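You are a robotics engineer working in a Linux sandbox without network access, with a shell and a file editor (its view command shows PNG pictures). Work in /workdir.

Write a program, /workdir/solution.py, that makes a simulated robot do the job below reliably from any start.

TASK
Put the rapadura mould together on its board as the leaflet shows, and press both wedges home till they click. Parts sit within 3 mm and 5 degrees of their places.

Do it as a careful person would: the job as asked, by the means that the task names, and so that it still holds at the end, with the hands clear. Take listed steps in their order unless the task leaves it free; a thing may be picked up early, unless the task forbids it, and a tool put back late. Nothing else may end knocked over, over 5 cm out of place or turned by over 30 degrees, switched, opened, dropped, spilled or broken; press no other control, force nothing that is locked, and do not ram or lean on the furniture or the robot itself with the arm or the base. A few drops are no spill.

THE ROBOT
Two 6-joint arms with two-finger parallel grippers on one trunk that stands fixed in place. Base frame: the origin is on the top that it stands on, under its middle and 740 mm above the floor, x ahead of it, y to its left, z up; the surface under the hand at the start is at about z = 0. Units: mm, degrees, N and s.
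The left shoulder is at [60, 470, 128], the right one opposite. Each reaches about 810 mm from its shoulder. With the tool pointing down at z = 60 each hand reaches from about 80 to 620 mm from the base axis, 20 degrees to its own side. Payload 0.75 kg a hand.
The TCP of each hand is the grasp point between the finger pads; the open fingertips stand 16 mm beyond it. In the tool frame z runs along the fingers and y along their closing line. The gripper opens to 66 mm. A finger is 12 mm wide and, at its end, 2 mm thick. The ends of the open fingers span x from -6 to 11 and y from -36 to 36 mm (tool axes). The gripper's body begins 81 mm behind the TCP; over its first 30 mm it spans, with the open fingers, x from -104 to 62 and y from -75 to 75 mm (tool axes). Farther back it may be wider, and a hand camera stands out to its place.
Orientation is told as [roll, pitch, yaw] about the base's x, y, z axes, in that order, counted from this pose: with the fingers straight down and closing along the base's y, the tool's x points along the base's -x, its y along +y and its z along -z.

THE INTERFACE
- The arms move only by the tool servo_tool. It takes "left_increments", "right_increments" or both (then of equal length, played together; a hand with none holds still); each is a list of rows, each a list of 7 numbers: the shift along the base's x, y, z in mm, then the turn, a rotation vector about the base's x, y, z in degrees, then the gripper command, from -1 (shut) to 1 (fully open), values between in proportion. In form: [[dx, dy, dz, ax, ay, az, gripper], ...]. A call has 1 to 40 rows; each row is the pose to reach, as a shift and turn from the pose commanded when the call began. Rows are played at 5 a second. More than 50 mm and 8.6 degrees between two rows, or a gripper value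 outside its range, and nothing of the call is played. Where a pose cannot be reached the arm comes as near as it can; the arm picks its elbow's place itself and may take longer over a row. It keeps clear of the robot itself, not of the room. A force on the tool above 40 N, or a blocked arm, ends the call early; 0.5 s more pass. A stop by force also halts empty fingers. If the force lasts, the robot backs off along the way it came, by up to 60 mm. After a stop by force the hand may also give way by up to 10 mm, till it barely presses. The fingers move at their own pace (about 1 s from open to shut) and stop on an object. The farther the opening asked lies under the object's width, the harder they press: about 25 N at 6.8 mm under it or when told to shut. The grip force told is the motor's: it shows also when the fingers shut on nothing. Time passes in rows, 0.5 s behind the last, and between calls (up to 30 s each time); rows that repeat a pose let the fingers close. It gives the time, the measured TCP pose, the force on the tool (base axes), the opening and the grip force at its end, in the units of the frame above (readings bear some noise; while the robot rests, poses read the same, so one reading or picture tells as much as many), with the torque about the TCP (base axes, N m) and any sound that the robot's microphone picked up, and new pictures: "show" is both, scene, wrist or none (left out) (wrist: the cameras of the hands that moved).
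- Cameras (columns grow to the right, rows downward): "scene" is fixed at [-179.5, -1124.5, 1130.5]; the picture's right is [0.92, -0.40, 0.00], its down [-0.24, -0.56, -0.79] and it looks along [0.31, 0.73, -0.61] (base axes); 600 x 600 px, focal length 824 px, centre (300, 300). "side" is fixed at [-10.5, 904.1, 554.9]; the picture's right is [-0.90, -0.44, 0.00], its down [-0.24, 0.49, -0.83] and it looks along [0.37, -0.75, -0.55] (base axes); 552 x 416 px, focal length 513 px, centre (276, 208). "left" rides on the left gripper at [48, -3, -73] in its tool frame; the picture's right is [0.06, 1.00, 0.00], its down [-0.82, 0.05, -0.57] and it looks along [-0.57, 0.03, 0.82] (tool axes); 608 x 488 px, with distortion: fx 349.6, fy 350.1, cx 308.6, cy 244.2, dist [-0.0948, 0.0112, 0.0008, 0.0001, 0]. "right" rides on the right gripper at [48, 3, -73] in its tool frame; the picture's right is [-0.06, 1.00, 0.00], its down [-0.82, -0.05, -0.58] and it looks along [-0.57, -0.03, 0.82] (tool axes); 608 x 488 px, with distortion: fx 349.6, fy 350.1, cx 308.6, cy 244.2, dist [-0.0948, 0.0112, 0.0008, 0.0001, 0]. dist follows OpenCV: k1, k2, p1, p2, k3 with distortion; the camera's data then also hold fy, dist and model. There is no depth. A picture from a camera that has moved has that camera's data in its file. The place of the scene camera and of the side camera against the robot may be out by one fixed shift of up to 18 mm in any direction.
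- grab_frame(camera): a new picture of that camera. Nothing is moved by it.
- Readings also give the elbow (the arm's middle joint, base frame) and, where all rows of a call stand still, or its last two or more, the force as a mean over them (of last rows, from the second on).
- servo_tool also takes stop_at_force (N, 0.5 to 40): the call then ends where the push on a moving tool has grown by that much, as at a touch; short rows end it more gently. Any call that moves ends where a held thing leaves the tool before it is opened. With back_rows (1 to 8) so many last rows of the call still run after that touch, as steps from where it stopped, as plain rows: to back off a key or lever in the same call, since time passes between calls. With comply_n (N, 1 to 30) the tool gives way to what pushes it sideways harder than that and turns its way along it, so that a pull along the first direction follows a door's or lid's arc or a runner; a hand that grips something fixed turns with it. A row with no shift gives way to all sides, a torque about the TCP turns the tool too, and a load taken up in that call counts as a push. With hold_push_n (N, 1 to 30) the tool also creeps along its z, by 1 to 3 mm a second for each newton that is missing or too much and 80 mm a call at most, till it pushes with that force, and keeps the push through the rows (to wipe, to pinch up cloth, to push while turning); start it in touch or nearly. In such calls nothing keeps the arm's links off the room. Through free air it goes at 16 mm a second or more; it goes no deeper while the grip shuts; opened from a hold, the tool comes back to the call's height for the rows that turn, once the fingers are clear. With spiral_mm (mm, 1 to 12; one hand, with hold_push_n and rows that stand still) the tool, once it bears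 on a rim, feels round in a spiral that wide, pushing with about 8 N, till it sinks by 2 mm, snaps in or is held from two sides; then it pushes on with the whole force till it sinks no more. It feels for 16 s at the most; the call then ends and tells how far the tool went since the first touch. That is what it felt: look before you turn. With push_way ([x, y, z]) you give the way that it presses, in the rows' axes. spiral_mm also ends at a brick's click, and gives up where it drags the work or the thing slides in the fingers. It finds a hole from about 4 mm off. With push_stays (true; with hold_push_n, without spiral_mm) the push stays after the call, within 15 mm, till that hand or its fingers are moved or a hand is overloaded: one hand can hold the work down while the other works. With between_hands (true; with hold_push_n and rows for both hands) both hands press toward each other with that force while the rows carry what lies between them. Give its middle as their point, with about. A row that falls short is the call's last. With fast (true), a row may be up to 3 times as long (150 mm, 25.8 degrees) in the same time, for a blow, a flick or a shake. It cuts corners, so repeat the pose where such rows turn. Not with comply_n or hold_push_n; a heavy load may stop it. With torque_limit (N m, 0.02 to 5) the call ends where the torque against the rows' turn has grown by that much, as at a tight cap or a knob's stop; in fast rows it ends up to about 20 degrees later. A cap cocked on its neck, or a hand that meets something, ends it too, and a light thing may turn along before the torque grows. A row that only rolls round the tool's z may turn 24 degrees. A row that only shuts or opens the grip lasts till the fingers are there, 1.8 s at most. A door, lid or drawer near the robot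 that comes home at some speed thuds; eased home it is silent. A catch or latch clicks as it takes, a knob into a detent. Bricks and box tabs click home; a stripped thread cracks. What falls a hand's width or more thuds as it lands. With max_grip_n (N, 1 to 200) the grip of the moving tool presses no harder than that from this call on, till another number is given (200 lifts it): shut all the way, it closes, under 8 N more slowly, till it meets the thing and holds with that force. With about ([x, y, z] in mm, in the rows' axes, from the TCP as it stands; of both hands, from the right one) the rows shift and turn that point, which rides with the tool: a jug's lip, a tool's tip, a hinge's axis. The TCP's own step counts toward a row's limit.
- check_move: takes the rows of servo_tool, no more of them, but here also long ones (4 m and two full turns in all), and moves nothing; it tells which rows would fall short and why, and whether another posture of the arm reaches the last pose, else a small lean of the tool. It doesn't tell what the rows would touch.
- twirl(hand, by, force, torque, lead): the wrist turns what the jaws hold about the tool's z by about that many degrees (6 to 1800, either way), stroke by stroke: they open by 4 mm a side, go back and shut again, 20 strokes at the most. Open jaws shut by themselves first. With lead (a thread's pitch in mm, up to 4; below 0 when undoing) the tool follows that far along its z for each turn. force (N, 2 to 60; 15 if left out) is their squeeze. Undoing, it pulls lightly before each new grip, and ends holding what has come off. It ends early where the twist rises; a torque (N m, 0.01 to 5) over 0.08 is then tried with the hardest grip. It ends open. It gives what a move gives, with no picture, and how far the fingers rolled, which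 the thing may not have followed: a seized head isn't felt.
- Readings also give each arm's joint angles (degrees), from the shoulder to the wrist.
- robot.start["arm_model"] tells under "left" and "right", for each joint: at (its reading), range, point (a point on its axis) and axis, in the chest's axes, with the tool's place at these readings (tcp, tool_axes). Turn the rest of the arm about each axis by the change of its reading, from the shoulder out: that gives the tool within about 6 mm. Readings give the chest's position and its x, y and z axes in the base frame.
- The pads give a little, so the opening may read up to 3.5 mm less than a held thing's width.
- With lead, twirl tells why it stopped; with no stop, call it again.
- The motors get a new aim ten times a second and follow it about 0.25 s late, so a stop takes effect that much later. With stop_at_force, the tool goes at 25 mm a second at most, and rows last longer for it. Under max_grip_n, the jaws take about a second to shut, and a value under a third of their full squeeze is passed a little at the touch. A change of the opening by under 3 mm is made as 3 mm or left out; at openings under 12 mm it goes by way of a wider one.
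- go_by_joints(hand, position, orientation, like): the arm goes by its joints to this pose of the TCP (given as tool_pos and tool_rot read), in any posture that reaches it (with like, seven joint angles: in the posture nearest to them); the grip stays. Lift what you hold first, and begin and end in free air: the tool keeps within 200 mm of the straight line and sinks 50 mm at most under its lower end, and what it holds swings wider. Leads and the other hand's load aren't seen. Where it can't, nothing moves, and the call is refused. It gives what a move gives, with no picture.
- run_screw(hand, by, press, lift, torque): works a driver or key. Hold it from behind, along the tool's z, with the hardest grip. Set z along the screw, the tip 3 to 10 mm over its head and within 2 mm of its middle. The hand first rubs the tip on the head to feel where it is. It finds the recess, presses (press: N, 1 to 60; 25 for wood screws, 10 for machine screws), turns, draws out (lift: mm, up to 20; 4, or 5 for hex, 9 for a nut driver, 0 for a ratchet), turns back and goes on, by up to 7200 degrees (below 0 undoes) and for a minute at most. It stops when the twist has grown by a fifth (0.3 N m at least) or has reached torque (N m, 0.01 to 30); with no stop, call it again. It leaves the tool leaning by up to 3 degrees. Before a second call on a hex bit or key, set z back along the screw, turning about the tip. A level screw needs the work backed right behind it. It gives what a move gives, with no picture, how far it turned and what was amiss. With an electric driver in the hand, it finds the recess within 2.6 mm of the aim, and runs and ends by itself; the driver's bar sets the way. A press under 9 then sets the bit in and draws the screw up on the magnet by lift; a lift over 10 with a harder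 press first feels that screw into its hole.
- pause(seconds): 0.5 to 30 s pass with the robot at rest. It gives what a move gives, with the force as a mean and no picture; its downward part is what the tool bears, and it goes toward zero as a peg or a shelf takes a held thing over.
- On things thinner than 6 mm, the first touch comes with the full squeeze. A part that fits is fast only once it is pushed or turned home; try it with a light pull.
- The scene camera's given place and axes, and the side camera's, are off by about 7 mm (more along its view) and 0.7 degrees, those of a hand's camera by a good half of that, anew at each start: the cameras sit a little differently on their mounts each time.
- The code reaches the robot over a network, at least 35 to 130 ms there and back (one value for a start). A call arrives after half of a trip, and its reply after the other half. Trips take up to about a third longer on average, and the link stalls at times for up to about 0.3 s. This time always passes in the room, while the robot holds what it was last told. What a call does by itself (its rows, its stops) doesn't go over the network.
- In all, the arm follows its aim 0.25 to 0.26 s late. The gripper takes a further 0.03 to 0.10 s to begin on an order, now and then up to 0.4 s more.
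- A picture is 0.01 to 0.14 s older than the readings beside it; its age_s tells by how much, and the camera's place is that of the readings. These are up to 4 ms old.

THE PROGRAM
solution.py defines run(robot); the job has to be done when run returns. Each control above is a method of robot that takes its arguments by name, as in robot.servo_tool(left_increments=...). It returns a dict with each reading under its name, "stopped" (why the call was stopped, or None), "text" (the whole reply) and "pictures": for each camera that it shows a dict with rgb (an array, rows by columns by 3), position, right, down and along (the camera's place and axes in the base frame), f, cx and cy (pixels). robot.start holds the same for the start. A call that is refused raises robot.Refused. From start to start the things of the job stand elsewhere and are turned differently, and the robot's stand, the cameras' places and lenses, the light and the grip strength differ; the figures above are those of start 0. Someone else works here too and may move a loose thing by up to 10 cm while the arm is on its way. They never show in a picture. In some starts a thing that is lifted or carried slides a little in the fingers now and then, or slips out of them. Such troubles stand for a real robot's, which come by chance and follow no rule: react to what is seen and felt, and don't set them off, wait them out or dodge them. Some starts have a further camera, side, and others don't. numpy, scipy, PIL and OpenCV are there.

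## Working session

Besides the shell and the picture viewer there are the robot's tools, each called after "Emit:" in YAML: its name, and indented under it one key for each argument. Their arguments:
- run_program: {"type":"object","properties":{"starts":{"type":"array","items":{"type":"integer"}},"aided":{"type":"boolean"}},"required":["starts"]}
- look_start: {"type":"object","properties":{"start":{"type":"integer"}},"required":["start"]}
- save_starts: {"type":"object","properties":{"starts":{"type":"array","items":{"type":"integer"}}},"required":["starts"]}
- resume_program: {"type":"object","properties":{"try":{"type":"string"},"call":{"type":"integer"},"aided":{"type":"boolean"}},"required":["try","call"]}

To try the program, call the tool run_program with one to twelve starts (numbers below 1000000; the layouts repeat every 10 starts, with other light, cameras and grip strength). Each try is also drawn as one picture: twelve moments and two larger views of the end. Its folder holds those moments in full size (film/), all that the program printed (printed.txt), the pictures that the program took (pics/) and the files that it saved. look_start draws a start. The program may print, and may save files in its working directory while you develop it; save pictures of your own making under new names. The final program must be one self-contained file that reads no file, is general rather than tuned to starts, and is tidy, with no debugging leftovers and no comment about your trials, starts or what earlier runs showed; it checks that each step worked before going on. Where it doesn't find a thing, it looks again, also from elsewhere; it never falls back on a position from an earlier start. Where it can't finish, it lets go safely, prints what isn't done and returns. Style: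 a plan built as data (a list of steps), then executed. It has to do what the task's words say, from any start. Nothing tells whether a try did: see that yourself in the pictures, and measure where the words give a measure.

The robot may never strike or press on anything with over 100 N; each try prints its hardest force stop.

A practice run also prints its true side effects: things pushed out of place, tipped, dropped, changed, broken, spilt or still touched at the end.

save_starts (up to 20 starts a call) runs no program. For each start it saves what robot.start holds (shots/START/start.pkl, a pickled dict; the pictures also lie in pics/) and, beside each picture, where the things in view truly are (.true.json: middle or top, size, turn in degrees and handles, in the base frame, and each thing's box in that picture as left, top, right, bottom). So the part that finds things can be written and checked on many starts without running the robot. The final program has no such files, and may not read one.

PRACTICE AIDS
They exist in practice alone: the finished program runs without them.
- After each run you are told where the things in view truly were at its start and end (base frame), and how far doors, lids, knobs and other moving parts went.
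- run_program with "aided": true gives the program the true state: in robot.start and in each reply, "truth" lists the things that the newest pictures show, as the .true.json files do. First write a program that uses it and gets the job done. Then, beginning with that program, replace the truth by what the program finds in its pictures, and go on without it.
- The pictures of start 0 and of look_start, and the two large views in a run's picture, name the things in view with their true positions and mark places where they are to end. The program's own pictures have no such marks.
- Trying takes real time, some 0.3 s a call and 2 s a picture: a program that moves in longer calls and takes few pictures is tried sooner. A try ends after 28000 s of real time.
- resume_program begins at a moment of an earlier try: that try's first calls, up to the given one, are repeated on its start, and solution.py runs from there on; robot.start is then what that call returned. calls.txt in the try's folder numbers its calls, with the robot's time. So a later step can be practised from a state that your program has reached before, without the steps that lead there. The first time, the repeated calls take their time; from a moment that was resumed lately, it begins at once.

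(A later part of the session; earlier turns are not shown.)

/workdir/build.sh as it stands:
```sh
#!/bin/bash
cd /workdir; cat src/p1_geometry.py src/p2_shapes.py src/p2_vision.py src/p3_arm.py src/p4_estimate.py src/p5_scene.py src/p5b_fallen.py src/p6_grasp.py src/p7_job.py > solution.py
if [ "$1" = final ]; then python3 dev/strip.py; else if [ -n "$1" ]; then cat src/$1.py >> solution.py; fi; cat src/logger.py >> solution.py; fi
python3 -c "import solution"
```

```bash
cd /workdir; cat src/p6_grasp.py; cat src/logger.py src/x_drop2.py
```

```text
# ---------------------------------------------------------------- grasps

def finger_points(opening):
    return np.array([(x, side * (opening / 2 + y), FINGERTIP - up) for up in np.arange(0, 70, 4.0) for side in (1, -1)
                     for x in np.linspace(-4 - 0.35 * up, 9 + 0.2 * up, 4) for y in (0, 2 + 0.46 * up)])


# Points on the hand camera and on the gripper's body, in tool axes.
BODY_POINTS = np.array([(x, y, z) for x, z in ((40, -72), (65, -61), (78, -80)) for y in range(-24, 25, 8)]
                       + [(x, y, -81) for x in np.linspace(-104, 62, 18) for y in np.linspace(-75, 75, 16)])


def clearance(points, prisms):
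    return min([points[:, 2].min()] + [prism.distance(points) for prism in prisms])


def crowding(tool, points, prisms, room=8):
    """A cost that grows as points of the hand come near the table or the prisms."""
    return max(room - clearance(apply(tool, points), prisms), 0) ** 2 / 4


@dataclass(eq=False)
class Grasp:
    """A way to hold a part: the tool's pose in the part's axes before and after the fingers shut.

    `roll` is the angle between the two, and `seats` tells whether the part can be put in while it is held so.
    """
    open_pose: np.ndarray
    shut_pose: np.ndarray
    roll: float
    width: float
    cost: float
    seats: bool

    @property
    def opening(self):
        return self.width + (16 if self.seats else 13) + abs(self.roll) / 2


def grasps_at(pads, width, leans, rolls=(0,), back=0, cost=0, seats=False):
    """Grasps that come down along the z of the frame `pads`, and shut along its y."""
    to_tool = DOWN @ pose(-PADS - (0, 0, back))
    for flip, lean, roll in product((0, 180), leans, rolls):
        leaning = pads @ placed(yaw=flip, pitch=-lean)
        yield Grasp(leaning @ placed(roll=roll) @ to_tool, leaning @ to_tool, roll, width,
                    cost + (lean / 12) ** 2 + abs(roll), seats)


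def slat_grasps(shape, top_offsets, solid_offsets):
    """From the top and the foot across the slat's thickness, from either face across its height."""
    thickness, height = shape.size[1:]
    for x in top_offsets:
        yield from grasps_at(placed(x, 0, height / 2 + 6.7), thickness, (0, 8, -8, 15, -15, 22, -22, 28, -28),
                             (0, 7, -7, 13, -13), cost=abs(x) / 10, seats=True)
    for x, roll in product(solid_offsets, (180, 90, -90)):
        yield from grasps_at(placed(x, 0, height / 2, roll=roll), thickness if roll == 180 else height,
                             (0, 15, -15, 28, -28), back=4.5, cost=abs(x) / 25)


def wedge_grasps():
    """At either end: across the wedge's width from all round, across its thickness from either side."""
    yield from grasps_at(placed(6, 0, 48), WEDGE.size[1], (-25, -15, -32, -40, -46, 0, 15, 25, 32, 40), seats=True)
    for z, thickness in ((14, 11.8), (48, 18.5)):
        middle = placed(thickness / 2, 0, z, pitch=5.6)
        for pitch in range(0, 360, 45):
            yield from grasps_at(middle @ placed(pitch=pitch), WEDGE.size[1], (0, 15, -15), (0, 10, -10), back=4.5, cost=1)
        for roll in (90, -90):
            yield from grasps_at(middle @ placed(roll=roll) @ placed(yaw=90), thickness, (0, 15, -15, 30, -30), cost=1)


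GRASPS = {shape: sorted(found, key=lambda grasp: grasp.cost) for shape, found in (
    (LONG, slat_grasps(LONG, (0, 15, -15, 55, -55, 70, -70), (0, 70, -70))),
    (CROSS, slat_grasps(CROSS, (33, -33, 45, -45, 60, -60), (33, -33, 46, -46))),
    (WEDGE, wedge_grasps()))}
LIFT, MEETING_POINT = 45, (320, 0, 200)


class Planner:
    """Chooses grasps, places on the table, and how the hands pass a fallen part between them."""
    EASY, FAIR, HOPELESS, HANDOVER = 11, 30, 80, 15

    def __init__(self, scene):
        self.scene = scene

    @staticmethod
    def taking_cost(arm, part, grasp, obstacles):
        tool = part.place @ grasp.open_pose
        if tool[2, 2] > -0.6 or not arm.can_use(tool, LIFT):
            return np.inf
        tilt = np.degrees(np.arcsin(abs((part.place @ grasp.shut_pose)[2, 1])))
        fingers = crowding(tool, finger_points(grasp.opening), obstacles, 8 if part.stands else 5)
        if fingers > 5 and not part.stands:
            return np.inf
        return grasp.cost + (tilt / 15) ** 2 + max(fingers, crowding(tool, BODY_POINTS, obstacles))

    @staticmethod
    def placing_cost(arm, start, there, lift, width, obstacles):
        """The cost of bringing the tool from `start` to `there`, where it lets go `lift` higher at the most."""
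        effort = arm.effort(start, there)
        if effort == np.inf:
            return effort
        return (effort + crowding(there, BODY_POINTS, obstacles)
                + 10 * crowding(shifted(there, z=lift), finger_points(width), obstacles, 1.5))

    def choose(self, arm, parts, goals, lift=0):
        """The cost of the best way for one hand to bring a part to a goal, that part, the grasp and the goal."""
        best = self.HOPELESS, None, None, None
        for part in parts:
            obstacles = self.scene.obstacles(without=part)
            for grasp in GRASPS[part.shape]:
                if not grasp.seats or grasp.cost >= best[0]:
                    continue
                taking = self.taking_cost(arm, part, grasp, obstacles)
                for goal in goals if taking < best[0] else ():
                    cost = taking + self.placing_cost(arm, part.place @ grasp.open_pose, goal @ grasp.shut_pose,
                                                      lift, grasp.width, obstacles)
                    if cost < best[0]:
                        best = cost, part, grasp, goal
        return best

    def free_spots(self, shape, ideal, without=None):
        """Both ways to stand a part on the table, clear of all else and near the ideal place."""
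        obstacles = self.scene.obstacles(without)

        def cost(spot):
            room = min(prism.distance(Part(shape, spot).spine) for prism in obstacles)
            return norm(spot[:2, 3] - ideal) / 20 + max(40 - room, 0)

        steps = range(-90, 91, 15)
        spots = (placed(ideal[0] + x, ideal[1] + y, 0, yaw) for x, y, yaw in product(steps, steps, (0, 90)))
        spot = min(spots, key=cost)
        return [spot, spot @ placed(yaw=180)]

    def resting_place(self, arm):
        """A free place for the held part, on that of its sides which is turned away from the hand."""
        shape, turns = arm.held, Rotation.create_group("O").as_matrix()
        spot = self.free_spots(shape, (330, 420) if arm.side == "left" else (300, -300))[0]
        places = [spot @ pose(rotation=axes) for axes in turns if shape is WEDGE or abs(axes[0, 0]) > 0.5]
        places = [shifted(place, z=-apply(place, shape.corners)[:, 2].min()) for place in places]
        return min(places, key=lambda place: min(arm.effort(arm.tool, place @ inv(arm.hold)), 15)
                   + 40 * (place @ inv(arm.hold))[2, 2])

    def way_out(self, part):
        """The short slide over the table that leaves most room around a lying part."""
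        obstacles = self.scene.obstacles(without=part)
        points = np.vstack([part.spine, apply(part.place, part.shape.outline)]) * (1, 1, 0) + (0, 0, 10)

        def room(shift):
            return min(prism.distance(points + shift) for prism in obstacles)

        shifts = [turn((0, 0, yaw)) @ (length, 0, 0) for yaw, length in product(range(0, 360, 20), (20, 35, 50, 65))]
        return max(shifts, key=lambda shift: min(room(shift), 32) + min(room(shift / 2), 5) - norm(shift) / 20)

    def touching(self, point, start):
        """The cost, the arm and the pose with which shut fingertips best bear down on the point."""
        obstacles = self.scene.obstacles()
        tools = [hand(*point, yaw, lean) @ pose((-PADS[0], 0, -FINGERTIP))
                 for yaw, lean in product(range(0, 360, 30), (0, 12, -12, 24, -24))]
        return min(((arm.effort(arm.tool, tool) + 100 * (1 + tool[2, 2]) + (arm is not start)
                     + crowding(shifted(tool, z=6), finger_points(0), obstacles, 4), arm, tool)
                    for arm, tool in product(self.scene.arms.values(), tools)), key=lambda choice: choice[0])

    def meeting(self, shape, giver, held_at, width, grasp):
        """The part's pose in which the other hand best takes it by the grasp, or None where it cannot."""
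        taker, offered = self.scene.other(giver), grasp.shut_pose
        if held_at[:3, 2] @ offered[:3, 2] > 0.45 or norm(apply(held_at, PADS) - apply(offered, PADS)) < 25:
            return None
        outline = apply(inv(held_at) @ offered, gripper(round(grasp.opening)).outline)
        gaps = [prism.distance(outline) for prism in gripper(round(width + 14)).prisms]
        if min(gaps[:8]) < 10 or min(gaps[8:]) < 20:
            return None
        to_left = (offered - held_at)[:3, 2] * (1 if giver.side == "left" else -1)
        level = pose(rotation=Rotation.align_vectors([(0, 1, 0)], [to_left])[0].as_matrix())
        best, least = None, np.inf
        for yaw, pitch in product((0, 25, -25), range(0, 360, 20)):
            place = placed(*MEETING_POINT, yaw, pitch) @ level @ pose(-(held_at + offered)[:3, 3] / 2)
            tools = place @ held_at, place @ offered, place @ offered @ placed(z=-100)
            slope = abs(place[2, 0]) * (shape is not WEDGE)
            if slope > 0.5 or max(tool[2, 2] for tool in tools) > 0.1:
                continue
            postures = [arm.joints_for(tool, margin=3) for arm, tool in zip((giver, taker, taker), tools)]
            if all(joints is not None for joints in postures):
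                cost = 3 * slope + sum((joints[3] / 90) ** 2 + (joints[5] / 150) ** 2 for joints in postures[:2])
                best, least = (place, cost) if cost < least else (best, least)
        return best

    def onward(self, shape, giver, grasp, handovers, finals):
        """The grasps by which the part is passed on so many times, to end in one of the final ones; or None."""
        if not handovers:
            return []
        for offered in finals if handovers == 1 else GRASPS[shape]:
            if not offered.roll and self.meeting(shape, giver, grasp.shut_pose, grasp.width, offered) is not None:
                rest = self.onward(shape, self.scene.other(giver), offered, handovers - 1, finals)
                if rest is not None:
                    return [offered] + rest
        return None

    def relay(self, arm, part, goals, lift):
        """The hand that takes the part, and the grasps, one a hand in turn, after which `arm` can put it in."""
        obstacles, all_grasps = self.scene.obstacles(without=part), GRASPS[part.shape]
        ends = {grasp: grasp.cost + min(self.placing_cost(arm, DOWN, goal @ grasp.shut_pose, lift, grasp.width, obstacles)
                                        for goal in goals) for grasp in all_grasps if grasp.seats and not grasp.roll}
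        finals = sorted((grasp for grasp in ends if ends[grasp] < self.FAIR / 2), key=ends.get)
        starts = {(first, grasp, handovers): self.taking_cost(first, part, grasp, obstacles) + self.HANDOVER * handovers
                  for first, handovers in ((self.scene.other(arm), 1), (arm, 2)) for grasp in all_grasps}
        for first, grasp, handovers in sorted(starts, key=starts.get)[:20]:
            if starts[first, grasp, handovers] < self.HOPELESS:
                rest = self.onward(part.shape, first, grasp, handovers, finals)
                if rest:
                    return first, [grasp] + rest
        return None, []




import pickle as _pickle, traceback as _tb, builtins as _bi
_FITS=[]; _OUT=[]; _LOG=[]
def print(*a):
    s=' '.join(str(x) for x in a).replace('np.float64',''); _OUT.append(f'{len(_LOG)-1:3d} '+s)
class _Logged:
    def __init__(s, robot):
        s._r=robot; s.start=robot.start; s.Refused=robot.Refused; _LOG.append(('start',{},s._strip(robot.start)))
    def _strip(s,o):
        o=dict(o); o['pictures']={k:{a:b for a,b in p.items() if a!='rgb'} for k,p in (o.get('pictures') or {}).items()}; return o
    def __getattr__(s,name):
        def call(**kw):
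            o=getattr(s._r,name)(**kw); _LOG.append((name,kw,s._strip(o))); return o
        return call
_init=View.__init__
def _new_init(self,picture):
    _init(self,picture); self.call=len(_LOG)-1; self.pos=picture['position']
View.__init__=_new_init
_fit=fit_shape
def fit_shape(shape,spread,*sights):
    f=_fit(shape,spread,*sights)
    for view,guess,blockers in sights:
        T=guess@nudge(f.change); P,_=view.edge_points(shape,T,blockers)
        _FITS.append(dict(call=view.call,pos=view.pos,name=getattr(shape,'name','fingers'),guess=guess,place=T,score=float(f.score),count=f.count,change=f.change,sd=np.sqrt(np.diag(f.spread)),px=view.project(apply(T,P)).astype(np.float16)))
    return f
_run=run
def run(robot):
    np.set_printoptions(suppress=True,linewidth=200,precision=1)
    r=_Logged(robot)
    try: _run(r)
    except Exception: print(_tb.format_exc()[-900:])
    finally:
        _pickle.dump(_LOG,open('log.pkl','wb')); _pickle.dump(_FITS,open('fits.pkl','wb')); open('out.txt','w').write('\n'.join(_OUT)+'\n')
        _bi.print('\n'.join(_OUT[-2:])[-400:])

_carry=Hands.carry; _state={}
_run0=run
def run(robot):
    rng=np.random.default_rng(int(abs(robot.start['pictures']['left']['rgb'].astype(int).sum())))
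    _state.update(rng=rng,todo={int(rng.integers(0,3)),int(rng.integers(3,7)),int(rng.integers(7,9))})
    _run0(robot)
def carry(self,arm,goal):
    n=len(self.scene.filled); rng=_state['rng']
    if n in _state['todo'] and goal[2,3]>20:
        _state['todo'].remove(n)
        over=arm.raised(goal@inv(arm.hold),arm.tool[2,3]); path=[arm.tool]+arm.way(arm.tool,over,10)
        k=int(rng.integers(0,len(path)-2)); arm.go(path[k])
        arm.lost=Part(arm.held,arm.tool@arm.hold); arm.held=None; arm.ask_opening(45); arm.follow(path[k:k+3])
        raise Trouble('forced drop')
    _carry(self,arm,goal)
Hands.carry=carry
```

```bash
cd /workdir; sed -n 1,270p src/p7_job.py
```

```text
# ---------------------------------------------------------------- handling parts

PARKED = {"left": hand(260, 420, 240), "right": hand(260, -400, 240)}
SAFE_HEIGHT = 145
CARRY_HEIGHTS = {LONG: 100, CROSS: 120, WEDGE: 105}


def upward(tool):
    """The steepest way along which open fingers slide off what they hold."""
    way = np.cross(tool[:3, 1], np.cross((0, 0, 1), tool[:3, 1]))
    return way / norm(way)


class Hands:
    """Moves the hands about, and takes, passes on and releases parts."""

    def __init__(self, scene, planner):
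        self.scene, self.planner = scene, planner

    @staticmethod
    def park(arm):
        if norm(difference(PARKED[arm.side], arm.tool)) > 30:
            arm.move(arm.raised(arm.tool, SAFE_HEIGHT), PARKED[arm.side], step=42)

    def travel(self, arm, goal, opening=Arm.FULL_OPENING):
        """Takes the empty hand over all parts to the goal, with the other hand out of the way."""
        self.park(self.scene.other(arm))
        arm.ask_opening(opening)
        arm.move(arm.raised(arm.tool, SAFE_HEIGHT), arm.raised(goal, SAFE_HEIGHT), goal, step=42)

    def view(self, arm, goal):
        self.travel(arm, goal)
        self.scene.look(arm)

    def look_at(self, first, point, bearing, distance):
        """Looks at the point from one side, with either hand. The arm that did it, or None."""
        for arm in (first, self.scene.other(first)):
            goal = arm.facing(point, bearing, distance, 32)
            outline = gripper(Arm.FULL_OPENING).outline
            if goal is not None and clearance(apply(goal, outline), self.scene.obstacles()) > 15:
                self.view(arm, goal)
                return arm
        return None

    def close_on(self, arm, part, grasp, way):
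        """Lines the open hand up with the part, goes in against `way`, and shuts the fingers on it."""
        def tool_at(lift):
            return shifted(part.place @ grasp.open_pose, *(lift * way))

        for lift in (LIFT, 32, 32, 32):
            arm.settle(tool_at(lift), 1.5)
            self.scene.look(arm)
            if not self.scene.confirm(arm, part, lift == LIFT):
                self.scene.doubt(part)
                raise Trouble(f"the {part.shape.name} is not where it was")
            miss = difference(tool_at(lift), arm.tool)
            print('   take', lift, miss)  # dev
            if norm(np.cross(miss[:3], way)) < 2.5 and norm(miss[3:]) < 6:
                break
        arm.move(tool_at(0), step=6)
        arm.settle(tool_at(0), 1.2)
        miss = PADS - apply(inv(arm.tool) @ part.place @ grasp.open_pose, PADS)
        arm.grip(0)
        print('   gripped', arm.opening, miss)  # dev
        if abs(arm.opening - grasp.width) > 4:
            self.scene.doubt(part)
            raise Trouble(f"the fingers did not shut on the {part.shape.name}")
        arm.held = part.shape
        arm.hold = arm.last_seating = shifted(inv(grasp.shut_pose), *miss * (-1, 0, -1))

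    def take(self, arm, part, grasp):
        way = upward(part.place @ grasp.shut_pose)
        self.travel(arm, shifted(part.place @ grasp.open_pose, *(LIFT * way)), grasp.opening)
        self.close_on(arm, part, grasp, way)
        self.scene.loose.remove(part)
        self.scene.pockets += part.pocket
        arm.move(shifted(arm.tool, z=20), step=7)
        self.lift(arm)

    def hand_over(self, giver, grasp):
        """Passes the held part to the other hand, which takes it by the grasp."""
        taker = self.scene.other(giver)
        place = self.planner.meeting(giver.held, giver, inv(giver.hold), giver.opening, grasp)
        if place is None:
            raise Trouble(f"the {giver.held.name} cannot be passed on as it is held")
        self.park(taker)
        giver.move(giver.raised(giver.tool, MEETING_POINT[2]), place @ inv(giver.hold), step=25)
        self.scene.look(giver)
        part = Part(giver.held, giver.tool @ giver.hold)
        tool = part.place @ grasp.open_pose
        taker.ask_opening(grasp.opening)
        taker.move(tool @ placed(z=-100), tool @ placed(z=-LIFT), step=30)
        self.close_on(taker, part, grasp, -tool[:3, 2])
        self.let_go(giver)
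        self.park(giver)
        self.scene.look(taker)

    @staticmethod
    def lift(arm):
        """Raises the held part till it clears all others."""
        rise = max(CARRY_HEIGHTS[arm.held] - apply(arm.tool @ arm.hold, arm.held.corners)[:, 2].min(), 0)
        arm.move(arm.raised(arm.tool, arm.tool[2, 3] + min(rise, 25)), arm.raised(arm.tool, arm.tool[2, 3] + rise),
                 step=20)

    def carry(self, arm, goal):
        """Brings the held part over the goal, keeping it away from the leaflet behind the board."""
        self.park(self.scene.other(arm))
        place, tool = arm.tool @ arm.hold, goal @ inv(arm.hold)
        back = shifted(arm.tool, x=min(self.scene.board[0, 3] + 30 - place[0, 3], 0))
        over = arm.raised(tool, tool[2, 3] + CARRY_HEIGHTS[arm.held] - goal[2, 3])
        arm.move(arm.raised(back, 0), arm.raised(over, back[2, 3]), over, step=25)
        self.scene.look(arm)

    def set_down(self, arm, spot):
        self.carry(arm, spot)
        arm.settle(shifted(spot, z=10) @ inv(arm.hold), 1.5)
        arm.go(shifted(spot, z=-4) @ inv(arm.hold), step=3, touching=True)
        self.scene.loose.append(Part(arm.held, shifted(spot, *(arm.tool @ arm.hold - spot)[:2, 3])))
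        self.let_go(arm)

    @staticmethod
    def let_go(arm):
        """Opens the fingers and draws them off: upward near the table, backward in the air."""
        arm.held = None
        arm.relax()
        arm.grip(min(arm.opening + 14, arm.FULL_OPENING))
        way = 35 * upward(arm.tool) if arm.tool[2, 3] < SAFE_HEIGHT else -70 * arm.tool[:3, 2]
        arm.move(arm.raised(shifted(arm.tool, *way), 0), step=10)
        arm.grip(arm.FULL_OPENING)

    def poise(self, first, point):
        """Brings the shut fingertips of either hand just over the point. That arm, and its pose at the touch."""
        cost, arm, tool = self.planner.touching(point, first)
        if cost > Planner.HOPELESS:
            raise Trouble(f"no fingertip gets at {point.round()}")
        self.travel(arm, shifted(tool, z=25), 0)
        self.scene.look(arm)
        arm.settle(shifted(tool, z=8), 1.2)
        return arm, tool

    def press(self, first, point, way, depths):
        """Presses on the point, ever deeper along `way`. True as soon as something clicks."""
        arm, tool = self.poise(first, point)
        clicked = arm.push(lambda depth: shifted(tool, *np.multiply(depth, way)), depths)
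        arm.move(shifted(tool, z=25), step=10)
        return clicked

    def slide_clear(self, first, part):
        """Draws a lying part, under the fingertips, away from what it lies against."""
        shift, solid = self.planner.way_out(part), part.shape.middle + (0, 0, 9 * (part.shape is CROSS))
        face = np.argmax(np.abs(part.place[2, :3]) / part.shape.size)
        solid[face] += np.sign(part.place[2, face]) * part.shape.size[face] / 2
        print('  slide', apply(part.place, solid), shift)  # dev
        arm, tool = self.poise(first, apply(part.place, solid))
        arm.go(shifted(tool, z=-6), shifted(tool, *shift[:2], 6 - apply(part.place, solid)[2]), step=4, touching=True)
        arm.move(shifted(arm.tool, z=35), step=10)
        part.place = shifted(part.place, *shift)
        self.scene.doubt(part)


class Placing:
    """The held part on its way into a seat."""

    def __init__(self, scene, arm, seat):
        self.scene, self.arm, self.seat, self.watcher = scene, arm, seat, None
        costs = [Planner.placing_cost(arm, arm.tool, scene.board @ place @ inv(arm.hold), seat.release,
                                      seat.shape.size[1], scene.obstacles()) for place in seat.places]
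        self.place = seat.places[np.argmin(costs)]
        if min(costs) == np.inf:
            raise Trouble(f"the {seat.shape.name} cannot be brought to its seat as it is held")

    def goal(self, lift=0, along=0):
        return self.scene.board @ self.place @ placed(along, 0, lift)

    def tool_at(self, lift, along=0):
        return self.goal(lift, along) @ inv(self.arm.hold)

    def offsets(self, along=0):
        """How far each corner of the part's foot is from its place."""
        foot = self.seat.shape.foot
        return apply(inv(self.goal(0, along)) @ self.arm.tool @ self.arm.hold, foot) - foot

    def miss(self, along=0):
        """The sideways error, as a share of what the seat forgives."""
        return norm(self.offsets(along)[:, :2] / self.seat.slack, axis=1).max()

    def off(self):  # dev
        return nudge_of(inv(self.goal()) @ self.arm.tool @ self.arm.hold)  # dev

    def post_watcher(self):
        """Has the free hand look on from the side, from where a slat's slide in the fingers shows best."""
        other = self.scene.other(self.arm)
        goal = other.facing(self.goal(self.seat.entry + 20)[:3, 3], -90, 285, 55)
        if goal is not None:
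            other.ask_opening(other.FULL_OPENING)
            other.move(shifted(goal, y=-60), goal, step=42)
            self.watcher = other
            self.scene.watch(other)

    def look(self):
        self.scene.look(self.arm)
        if self.watcher:
            self.scene.watch(self.watcher)

    def line_up(self, along=0):
        """Brings the part just above the mould, till the picture shows it in line with its seat."""
        for _ in range(5):
            self.arm.settle(self.tool_at(self.seat.entry + 7, along), 1)
            self.look()
            print('   line up', round(self.miss(along), 2), self.off())  # dev
            if self.miss(along) < 1.5:
                return
        if self.miss(along) > 4:
            raise Trouble(f"the {self.seat.shape.name} does not come in line with its seat")

    def ease_in(self):
        """Lowers a slat; where it stands on an edge, lifts it and tries a little further along."""
        arm, gate = self.arm, self.seat.gate
        if self.seat.shape is CROSS:
            self.post_watcher()
        self.line_up()
        for along in (0, 1, -1, 2, -2, 3, -3):
            for _ in range(4):
                arm.go(self.tool_at(gate + 4.5, along), step=4, touching=True)
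                if self.miss(along) < 1:
                    break
            print('   hover', along, self.off(), arm.force)  # dev
            arm.go(self.tool_at(gate - 7.5, along), step=3, touching=True)
            self.look()
            print('   peck ', along, self.off(), arm.force, self.offsets()[:, 2].max().round(1))  # dev
            if self.offsets()[:, 2].max() < gate - 2:
                break
        else:
            raise Trouble(f"the {self.seat.shape.name} does not go into its seat")
        mould = self.scene.mould.moved(self.scene.board)
        for lift in np.arange(0, gate - 7.5):
            if clearance(apply(self.tool_at(lift), finger_points(arm.opening)), mould) > 1.5:
                arm.go(self.tool_at(lift - 1.5, self.offsets()[:, 0].mean()), step=3, touching=True)
                print('   down', lift, self.off(), arm.force)  # dev
                break

    def drive_in(self):
        """Lowers a wedge along its ramp and presses it. True if it clicks."""
        self.line_up(2.5)
        self.arm.go(self.tool_at(20, 1), self.tool_at(5, -0.5), step=4, touching=True)
        return self.arm.push(lambda depth: self.tool_at(-depth, -1), range(8, 29, 4))


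# ---------------------------------------------------------------- the job

SEATS = ([Seat(LONG, placed(0, y, GROOVE_FLOOR), 5, 5, (0.7, 1.0), "left") for y in GROOVES]
         + [Seat(CROSS, placed(x, 0, BOARD_TOP, 90), 36, 17.5, (0.6, 1.2), "left") for x in (-35, 35, 105, -105)]
         + [Seat(WEDGE, placed(111.5, y, BOARD_TOP), 36, 0, (1.0, 1.2), "right") for y in (-33, 33)])
VIEWS = {LONG: ("left", [hand(330, 450, 300, 0, 20), hand(380, 440, 300, -90, 20),
                         hand(380, 560, 300, -90, 20), hand(260, 380, 300, 0, 15)]),
         CROSS: ("right", [hand(330, -220, 280, 90, 15), hand(200, -160, 280, 90, 10),
                           hand(220, -130, 280, 0, 10), hand(380, -170, 250, 0, 10)]),
         WEDGE: ("right", [hand(420, -130, 230), hand(470, -220, 230, 80),
                           hand(400, -60, 190, -30), hand(380, -250, 250, 0, 10)])}
TABLE_SPOTS = ((340, 150), (400, -120), (380, 440), (180, -80), (180, 300), (350, -350))
WITHIN_BOTH_REACHES = (290, -80)
MOST_HEIGHT = 2.5


class Job:
    """The actions of the plan's steps. Each may be called again after it raised Trouble."""

    def __init__(self, robot):
        self.scene = Scene(robot)
        self.planner = Planner(self.scene)
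```

```bash
cd /workdir; sed -n 271,520p src/p7_job.py; ./build.sh
```

```text
        self.hands = Hands(self.scene, self.planner)
        self.left, self.right = self.scene.arms.values()

    def find_board(self):
        for goal in (hand(360, 300, 230, -90), hand(300, 170, 280), hand(380, 250, 300, -90, 10)):
            self.hands.view(self.left, goal)
            if self.scene.find_board(self.left):
                break
        else:
            raise Trouble("the board is not to be seen")
        for arm, goal in ((self.left, hand(-80, 0, 140)), (self.left, hand(-20, 0, 170, 90)),
                          (self.right, hand(200, 0, 170, 180)), (self.right, hand(150, 20, 170, 0, 15))):
            self.hands.view(arm, self.scene.board @ goal)

    def search_around(self, missed):
        """Looks from several sides at where a part was missed."""
        point, views = np.array([*missed.middle[:2], 30]), []
        for bearing in (0, 90, 180, 270, 45, 225, 135, 315):
            arm = self.hands.look_at(self.left if point[1] > 50 else self.right, point, bearing, 300)
            views += [arm.view] if arm else []
            if len(views) == 5:
                break
        if len(views) > 2:
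            self.scene.spot_fallen(views, missed)

    def survey(self, shape):
        """The loose parts of a kind that may be taken next. Where some are missing, looks for them anew."""
        scene = self.scene
        wanted = sum(seat.shape is shape and seat not in scene.filled for seat in SEATS)
        if len(scene.parts(shape)) != wanted:
            scene.loose = [part for part in scene.loose if part.shape is not shape or not part.stands]
            for missed in reversed(scene.missed):
                if missed.shape is shape and len(scene.parts(shape)) < wanted:
                    self.search_around(missed)
            side, goals = VIEWS[shape]
            for goal in goals:
                if len(scene.parts(shape)) < wanted:
                    self.hands.view(scene.arms[side], goal)
                    scene.spot(scene.arms[side], shape)
            for x, y in TABLE_SPOTS:
                if not scene.parts(shape):
                    self.search_around(Part(shape, placed(x, y)))
            print('  found', shape.name, [(*part.middle.round(), round(yaw_of(part.place))) for part in scene.parts(shape)])  # dev
        parts = scene.parts(shape)
        if not parts:
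            raise Trouble(f"no loose {shape.name} is to be seen")
        if len(parts) == wanted:
            scene.missed = [missed for missed in scene.missed if missed.shape is not shape]
        urgent = [part for part in parts if not part.stands and (scene.in_the_way(part) or part.middle[2] > 30)]
        if urgent:
            return [max(urgent, key=lambda part: part.middle[2])]
        return [part for part in parts if part.stands] or parts

    def bring_near(self, parts):
        """Has the right hand stand a cross slat where the left one reaches it. False if it cannot."""
        choices = [self.planner.choose(self.right, [part], self.planner.free_spots(CROSS, WITHIN_BOTH_REACHES, part))
                   for part in parts]
        cost, part, grasp, spot = min(choices, key=lambda choice: choice[0])
        if cost < Planner.FAIR:
            print('  stage', part.middle, spot[:3, 3], yaw_of(spot), nudge_of(grasp.open_pose @ DOWN), cost)  # dev
            self.hands.take(self.right, part, grasp)
            self.hands.set_down(self.right, spot)
        return cost < Planner.FAIR

    def pass_to(self, arm, part, goals, seat):
        """Takes up a part that lies awkwardly, and hands it on till the arm holds it right. False if there is no way."""
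        holder, grasps = self.planner.relay(arm, part, goals, seat.release)
        if holder:
            print('  relay', holder.side, part.middle, [(g.shut_pose[:3, 3].round().tolist(), g.shut_pose[:3, 2].round(1).tolist()) for g in grasps])  # dev
            self.hands.take(holder, part, grasps[0])
        for offered in grasps[1:]:
            self.hands.hand_over(holder, offered)
            holder = self.scene.other(holder)
        return holder is not None

    def fetch(self, arm, seat):
        """Gets a part into the hand, held so that it can go into the seat."""
        goals = [self.scene.board @ place for place in seat.places]
        for rounds_left in (3, 2, 1, 0):
            parts = self.survey(seat.shape)
            cost, part, grasp, _ = self.planner.choose(arm, parts, goals, seat.release)
            if seat.shape is CROSS and cost > Planner.EASY and rounds_left == 3 and self.bring_near(parts):
                continue
            if cost > Planner.FAIR and any(self.pass_to(arm, awkward, goals, seat) for awkward in parts):
                return
            if part:
                print('  chose', part.middle, nudge_of(grasp.open_pose @ DOWN), round(cost, 1))  # dev
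                self.hands.take(arm, part, grasp)
                return
            if rounds_left and not parts[0].stands:
                self.hands.slide_clear(arm, parts[0])
            else:
                self.scene.doubt(parts[0])
        raise Trouble(f"no {seat.shape.name} can be taken")

    def put_aside(self, part):
        """Takes a part off the board and lays it on the table."""
        obstacles = self.scene.obstacles(without=part)
        costs = {(arm, grasp): Planner.taking_cost(arm, part, grasp, obstacles)
                 for arm, grasp in product((self.left, self.right), GRASPS[part.shape])}
        arm, grasp = min(costs, key=costs.get)
        if costs[arm, grasp] > Planner.HOPELESS:
            self.scene.doubt(part)
            raise Trouble(f"a {part.shape.name} lies in the way")
        self.hands.take(arm, part, grasp)
        self.hands.set_down(arm, self.planner.resting_place(arm))

    def inspect(self, seat):
        """The part that lies in or on the seat, seen from the side, or None."""
        point = apply(self.scene.board @ seat.place, seat.shape.middle)
        across = {LONG: 180, CROSS: 90, WEDGE: -110}[seat.shape]
        for bearing, distance in ((across, 190), (across + 35, 210), (across - 35, 230), (across + 180, 230)):
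            arm = self.hands.look_at(self.scene.arms[seat.side], point, bearing, distance)
            part = arm and self.scene.in_seat(arm, seat)
            if part:
                return part
        return None

    def finish_slat(self, seat):
        """Looks at a slat's seat and presses down a slat that hangs in it. True if that is home."""
        scene = self.scene
        part = self.inspect(seat)
        if part and MOST_HEIGHT < scene.height_in(seat, part) < seat.gate - 2:
            self.hands.press(self.left, apply(part.place, (0, 0, seat.shape.high[2])), (0, 0, -1), (0, 10))
            part = self.inspect(seat)
        if part and scene.height_in(seat, part) > MOST_HEIGHT:
            scene.loose.append(part)
            return False
        return part is not None

    def finish_wedge(self, seat):
        """Looks at a wedge's seat and presses a wedge that stands in it. True if that clicks."""
        part, way = self.inspect(seat), self.scene.board[:3, :3] @ (-0.2, 0, -1)
        if part and not self.hands.press(self.right, apply(part.place, (5, 0, WEDGE.high[2])), way, range(8, 37, 4)):
            self.scene.loose.append(self.inspect(seat) or part)
            return False
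        return part is not None

    def finish(self, seat):
        """Notes whether the seat is filled, after a last push where that is needed."""
        self.scene.mark(seat, False)
        self.scene.mark(seat, self.finish_wedge(seat) if seat.shape is WEDGE else self.finish_slat(seat))

    def fill(self, seat):
        scene, arm = self.scene, self.scene.arms[seat.side]
        for part in [part for part in scene.loose if part.shape is not seat.shape and scene.in_the_way(part)]:
            self.put_aside(part)
        self.fetch(arm, seat)
        placing = Placing(scene, arm, seat)
        self.hands.carry(arm, placing.goal())
        if seat.shape is WEDGE:
            scene.mark(seat, placing.drive_in())
        else:
            placing.ease_in()
        self.hands.let_go(arm)
        if seat not in scene.filled:
            self.finish(seat)
        if seat not in scene.filled:
            scene.missed.append(Part(seat.shape, scene.board @ seat.place))
            raise Trouble(f"the {seat.shape.name} is not home in its seat")

    def clear_hands(self):
        for arm in (self.left, self.right):
            self.hands.park(arm)

    def empty_hands(self):
        """Gets both hands clear of whatever they touch, and sets down what they hold."""
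        for arm in sorted((self.left, self.right), key=lambda arm: bool(arm.held)):
            if arm.held:
                self.hands.lift(arm)
                self.hands.set_down(arm, self.planner.resting_place(arm))
            else:
                self.hands.let_go(arm)
            if arm.lost:
                self.scene.doubt(arm.lost)
                arm.lost = None

    def recover(self, seat):
        """After trouble: empties the hands, and finds out how the seat and the slats that lie free in theirs are."""
        scene = self.scene
        self.empty_hands()
        for other in [other for other in scene.filled if other.shape is scene.filled[-1].shape is not WEDGE]:
            self.finish(other)
            if other not in scene.filled:
                scene.missed.append(Part(other.shape, scene.board @ other.place))
        if seat and not any(scene.in_the_way(part) for part in scene.parts(seat.shape)):
            self.finish(seat)


# ---------------------------------------------------------------- the plan

@dataclass(eq=False)
class Step:
    """A step with a seat is done as long as that seat is filled; any other, once it has run."""
    name: str
    action: callable
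    arguments: tuple = ()
    seat: Seat = None


def filling_steps(shape, wording):
    seats = [seat for seat in SEATS if seat.shape is shape]
    return [Step(wording.format(number), Job.fill, (seat,), seat) for number, seat in enumerate(seats, 1)]


PLAN = [Step("find the board", Job.find_board),
        Step("find the wedges", Job.survey, (WEDGE,)),
        Step("find the cross slats", Job.survey, (CROSS,)),
        *filling_steps(LONG, "stand long slat {} in its groove"),
        *filling_steps(CROSS, "lay cross slat {} into its notches"),
        *filling_steps(WEDGE, "press wedge {} home"),
        Step("clear the hands", Job.clear_hands)]
ATTEMPTS = 6


def run(robot):
    job, have_run, failures, upset = Job(robot), set(), Counter(), False

    def steps_left():
        return [step for step in PLAN if not (step.seat in job.scene.filled if step.seat else step in have_run)]

    while steps_left() and max(failures.values(), default=0) < ATTEMPTS:
        step = steps_left()[0]
        print('recover' if upset else step.name)  # dev
        try:
            if upset:
                job.recover(step.seat)
                upset = False
            else:
                step.action(job, *step.arguments)
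                have_run.add(step)
        except (Trouble, robot.Refused) as trouble:
            print(f"{step.name}: TROUBLE {trouble}")
            failures[step] += 1
            upset = True
    if not steps_left():
        print("The mould is together, and both wedges have clicked.")
        return
    for last_step in (job.empty_hands, job.empty_hands, job.clear_hands):
        try:
            last_step()
        except (Trouble, robot.Refused) as trouble:
            print(f"letting go: {trouble}")
    print("Not done:", "; ".join(step.name for step in steps_left()))
```

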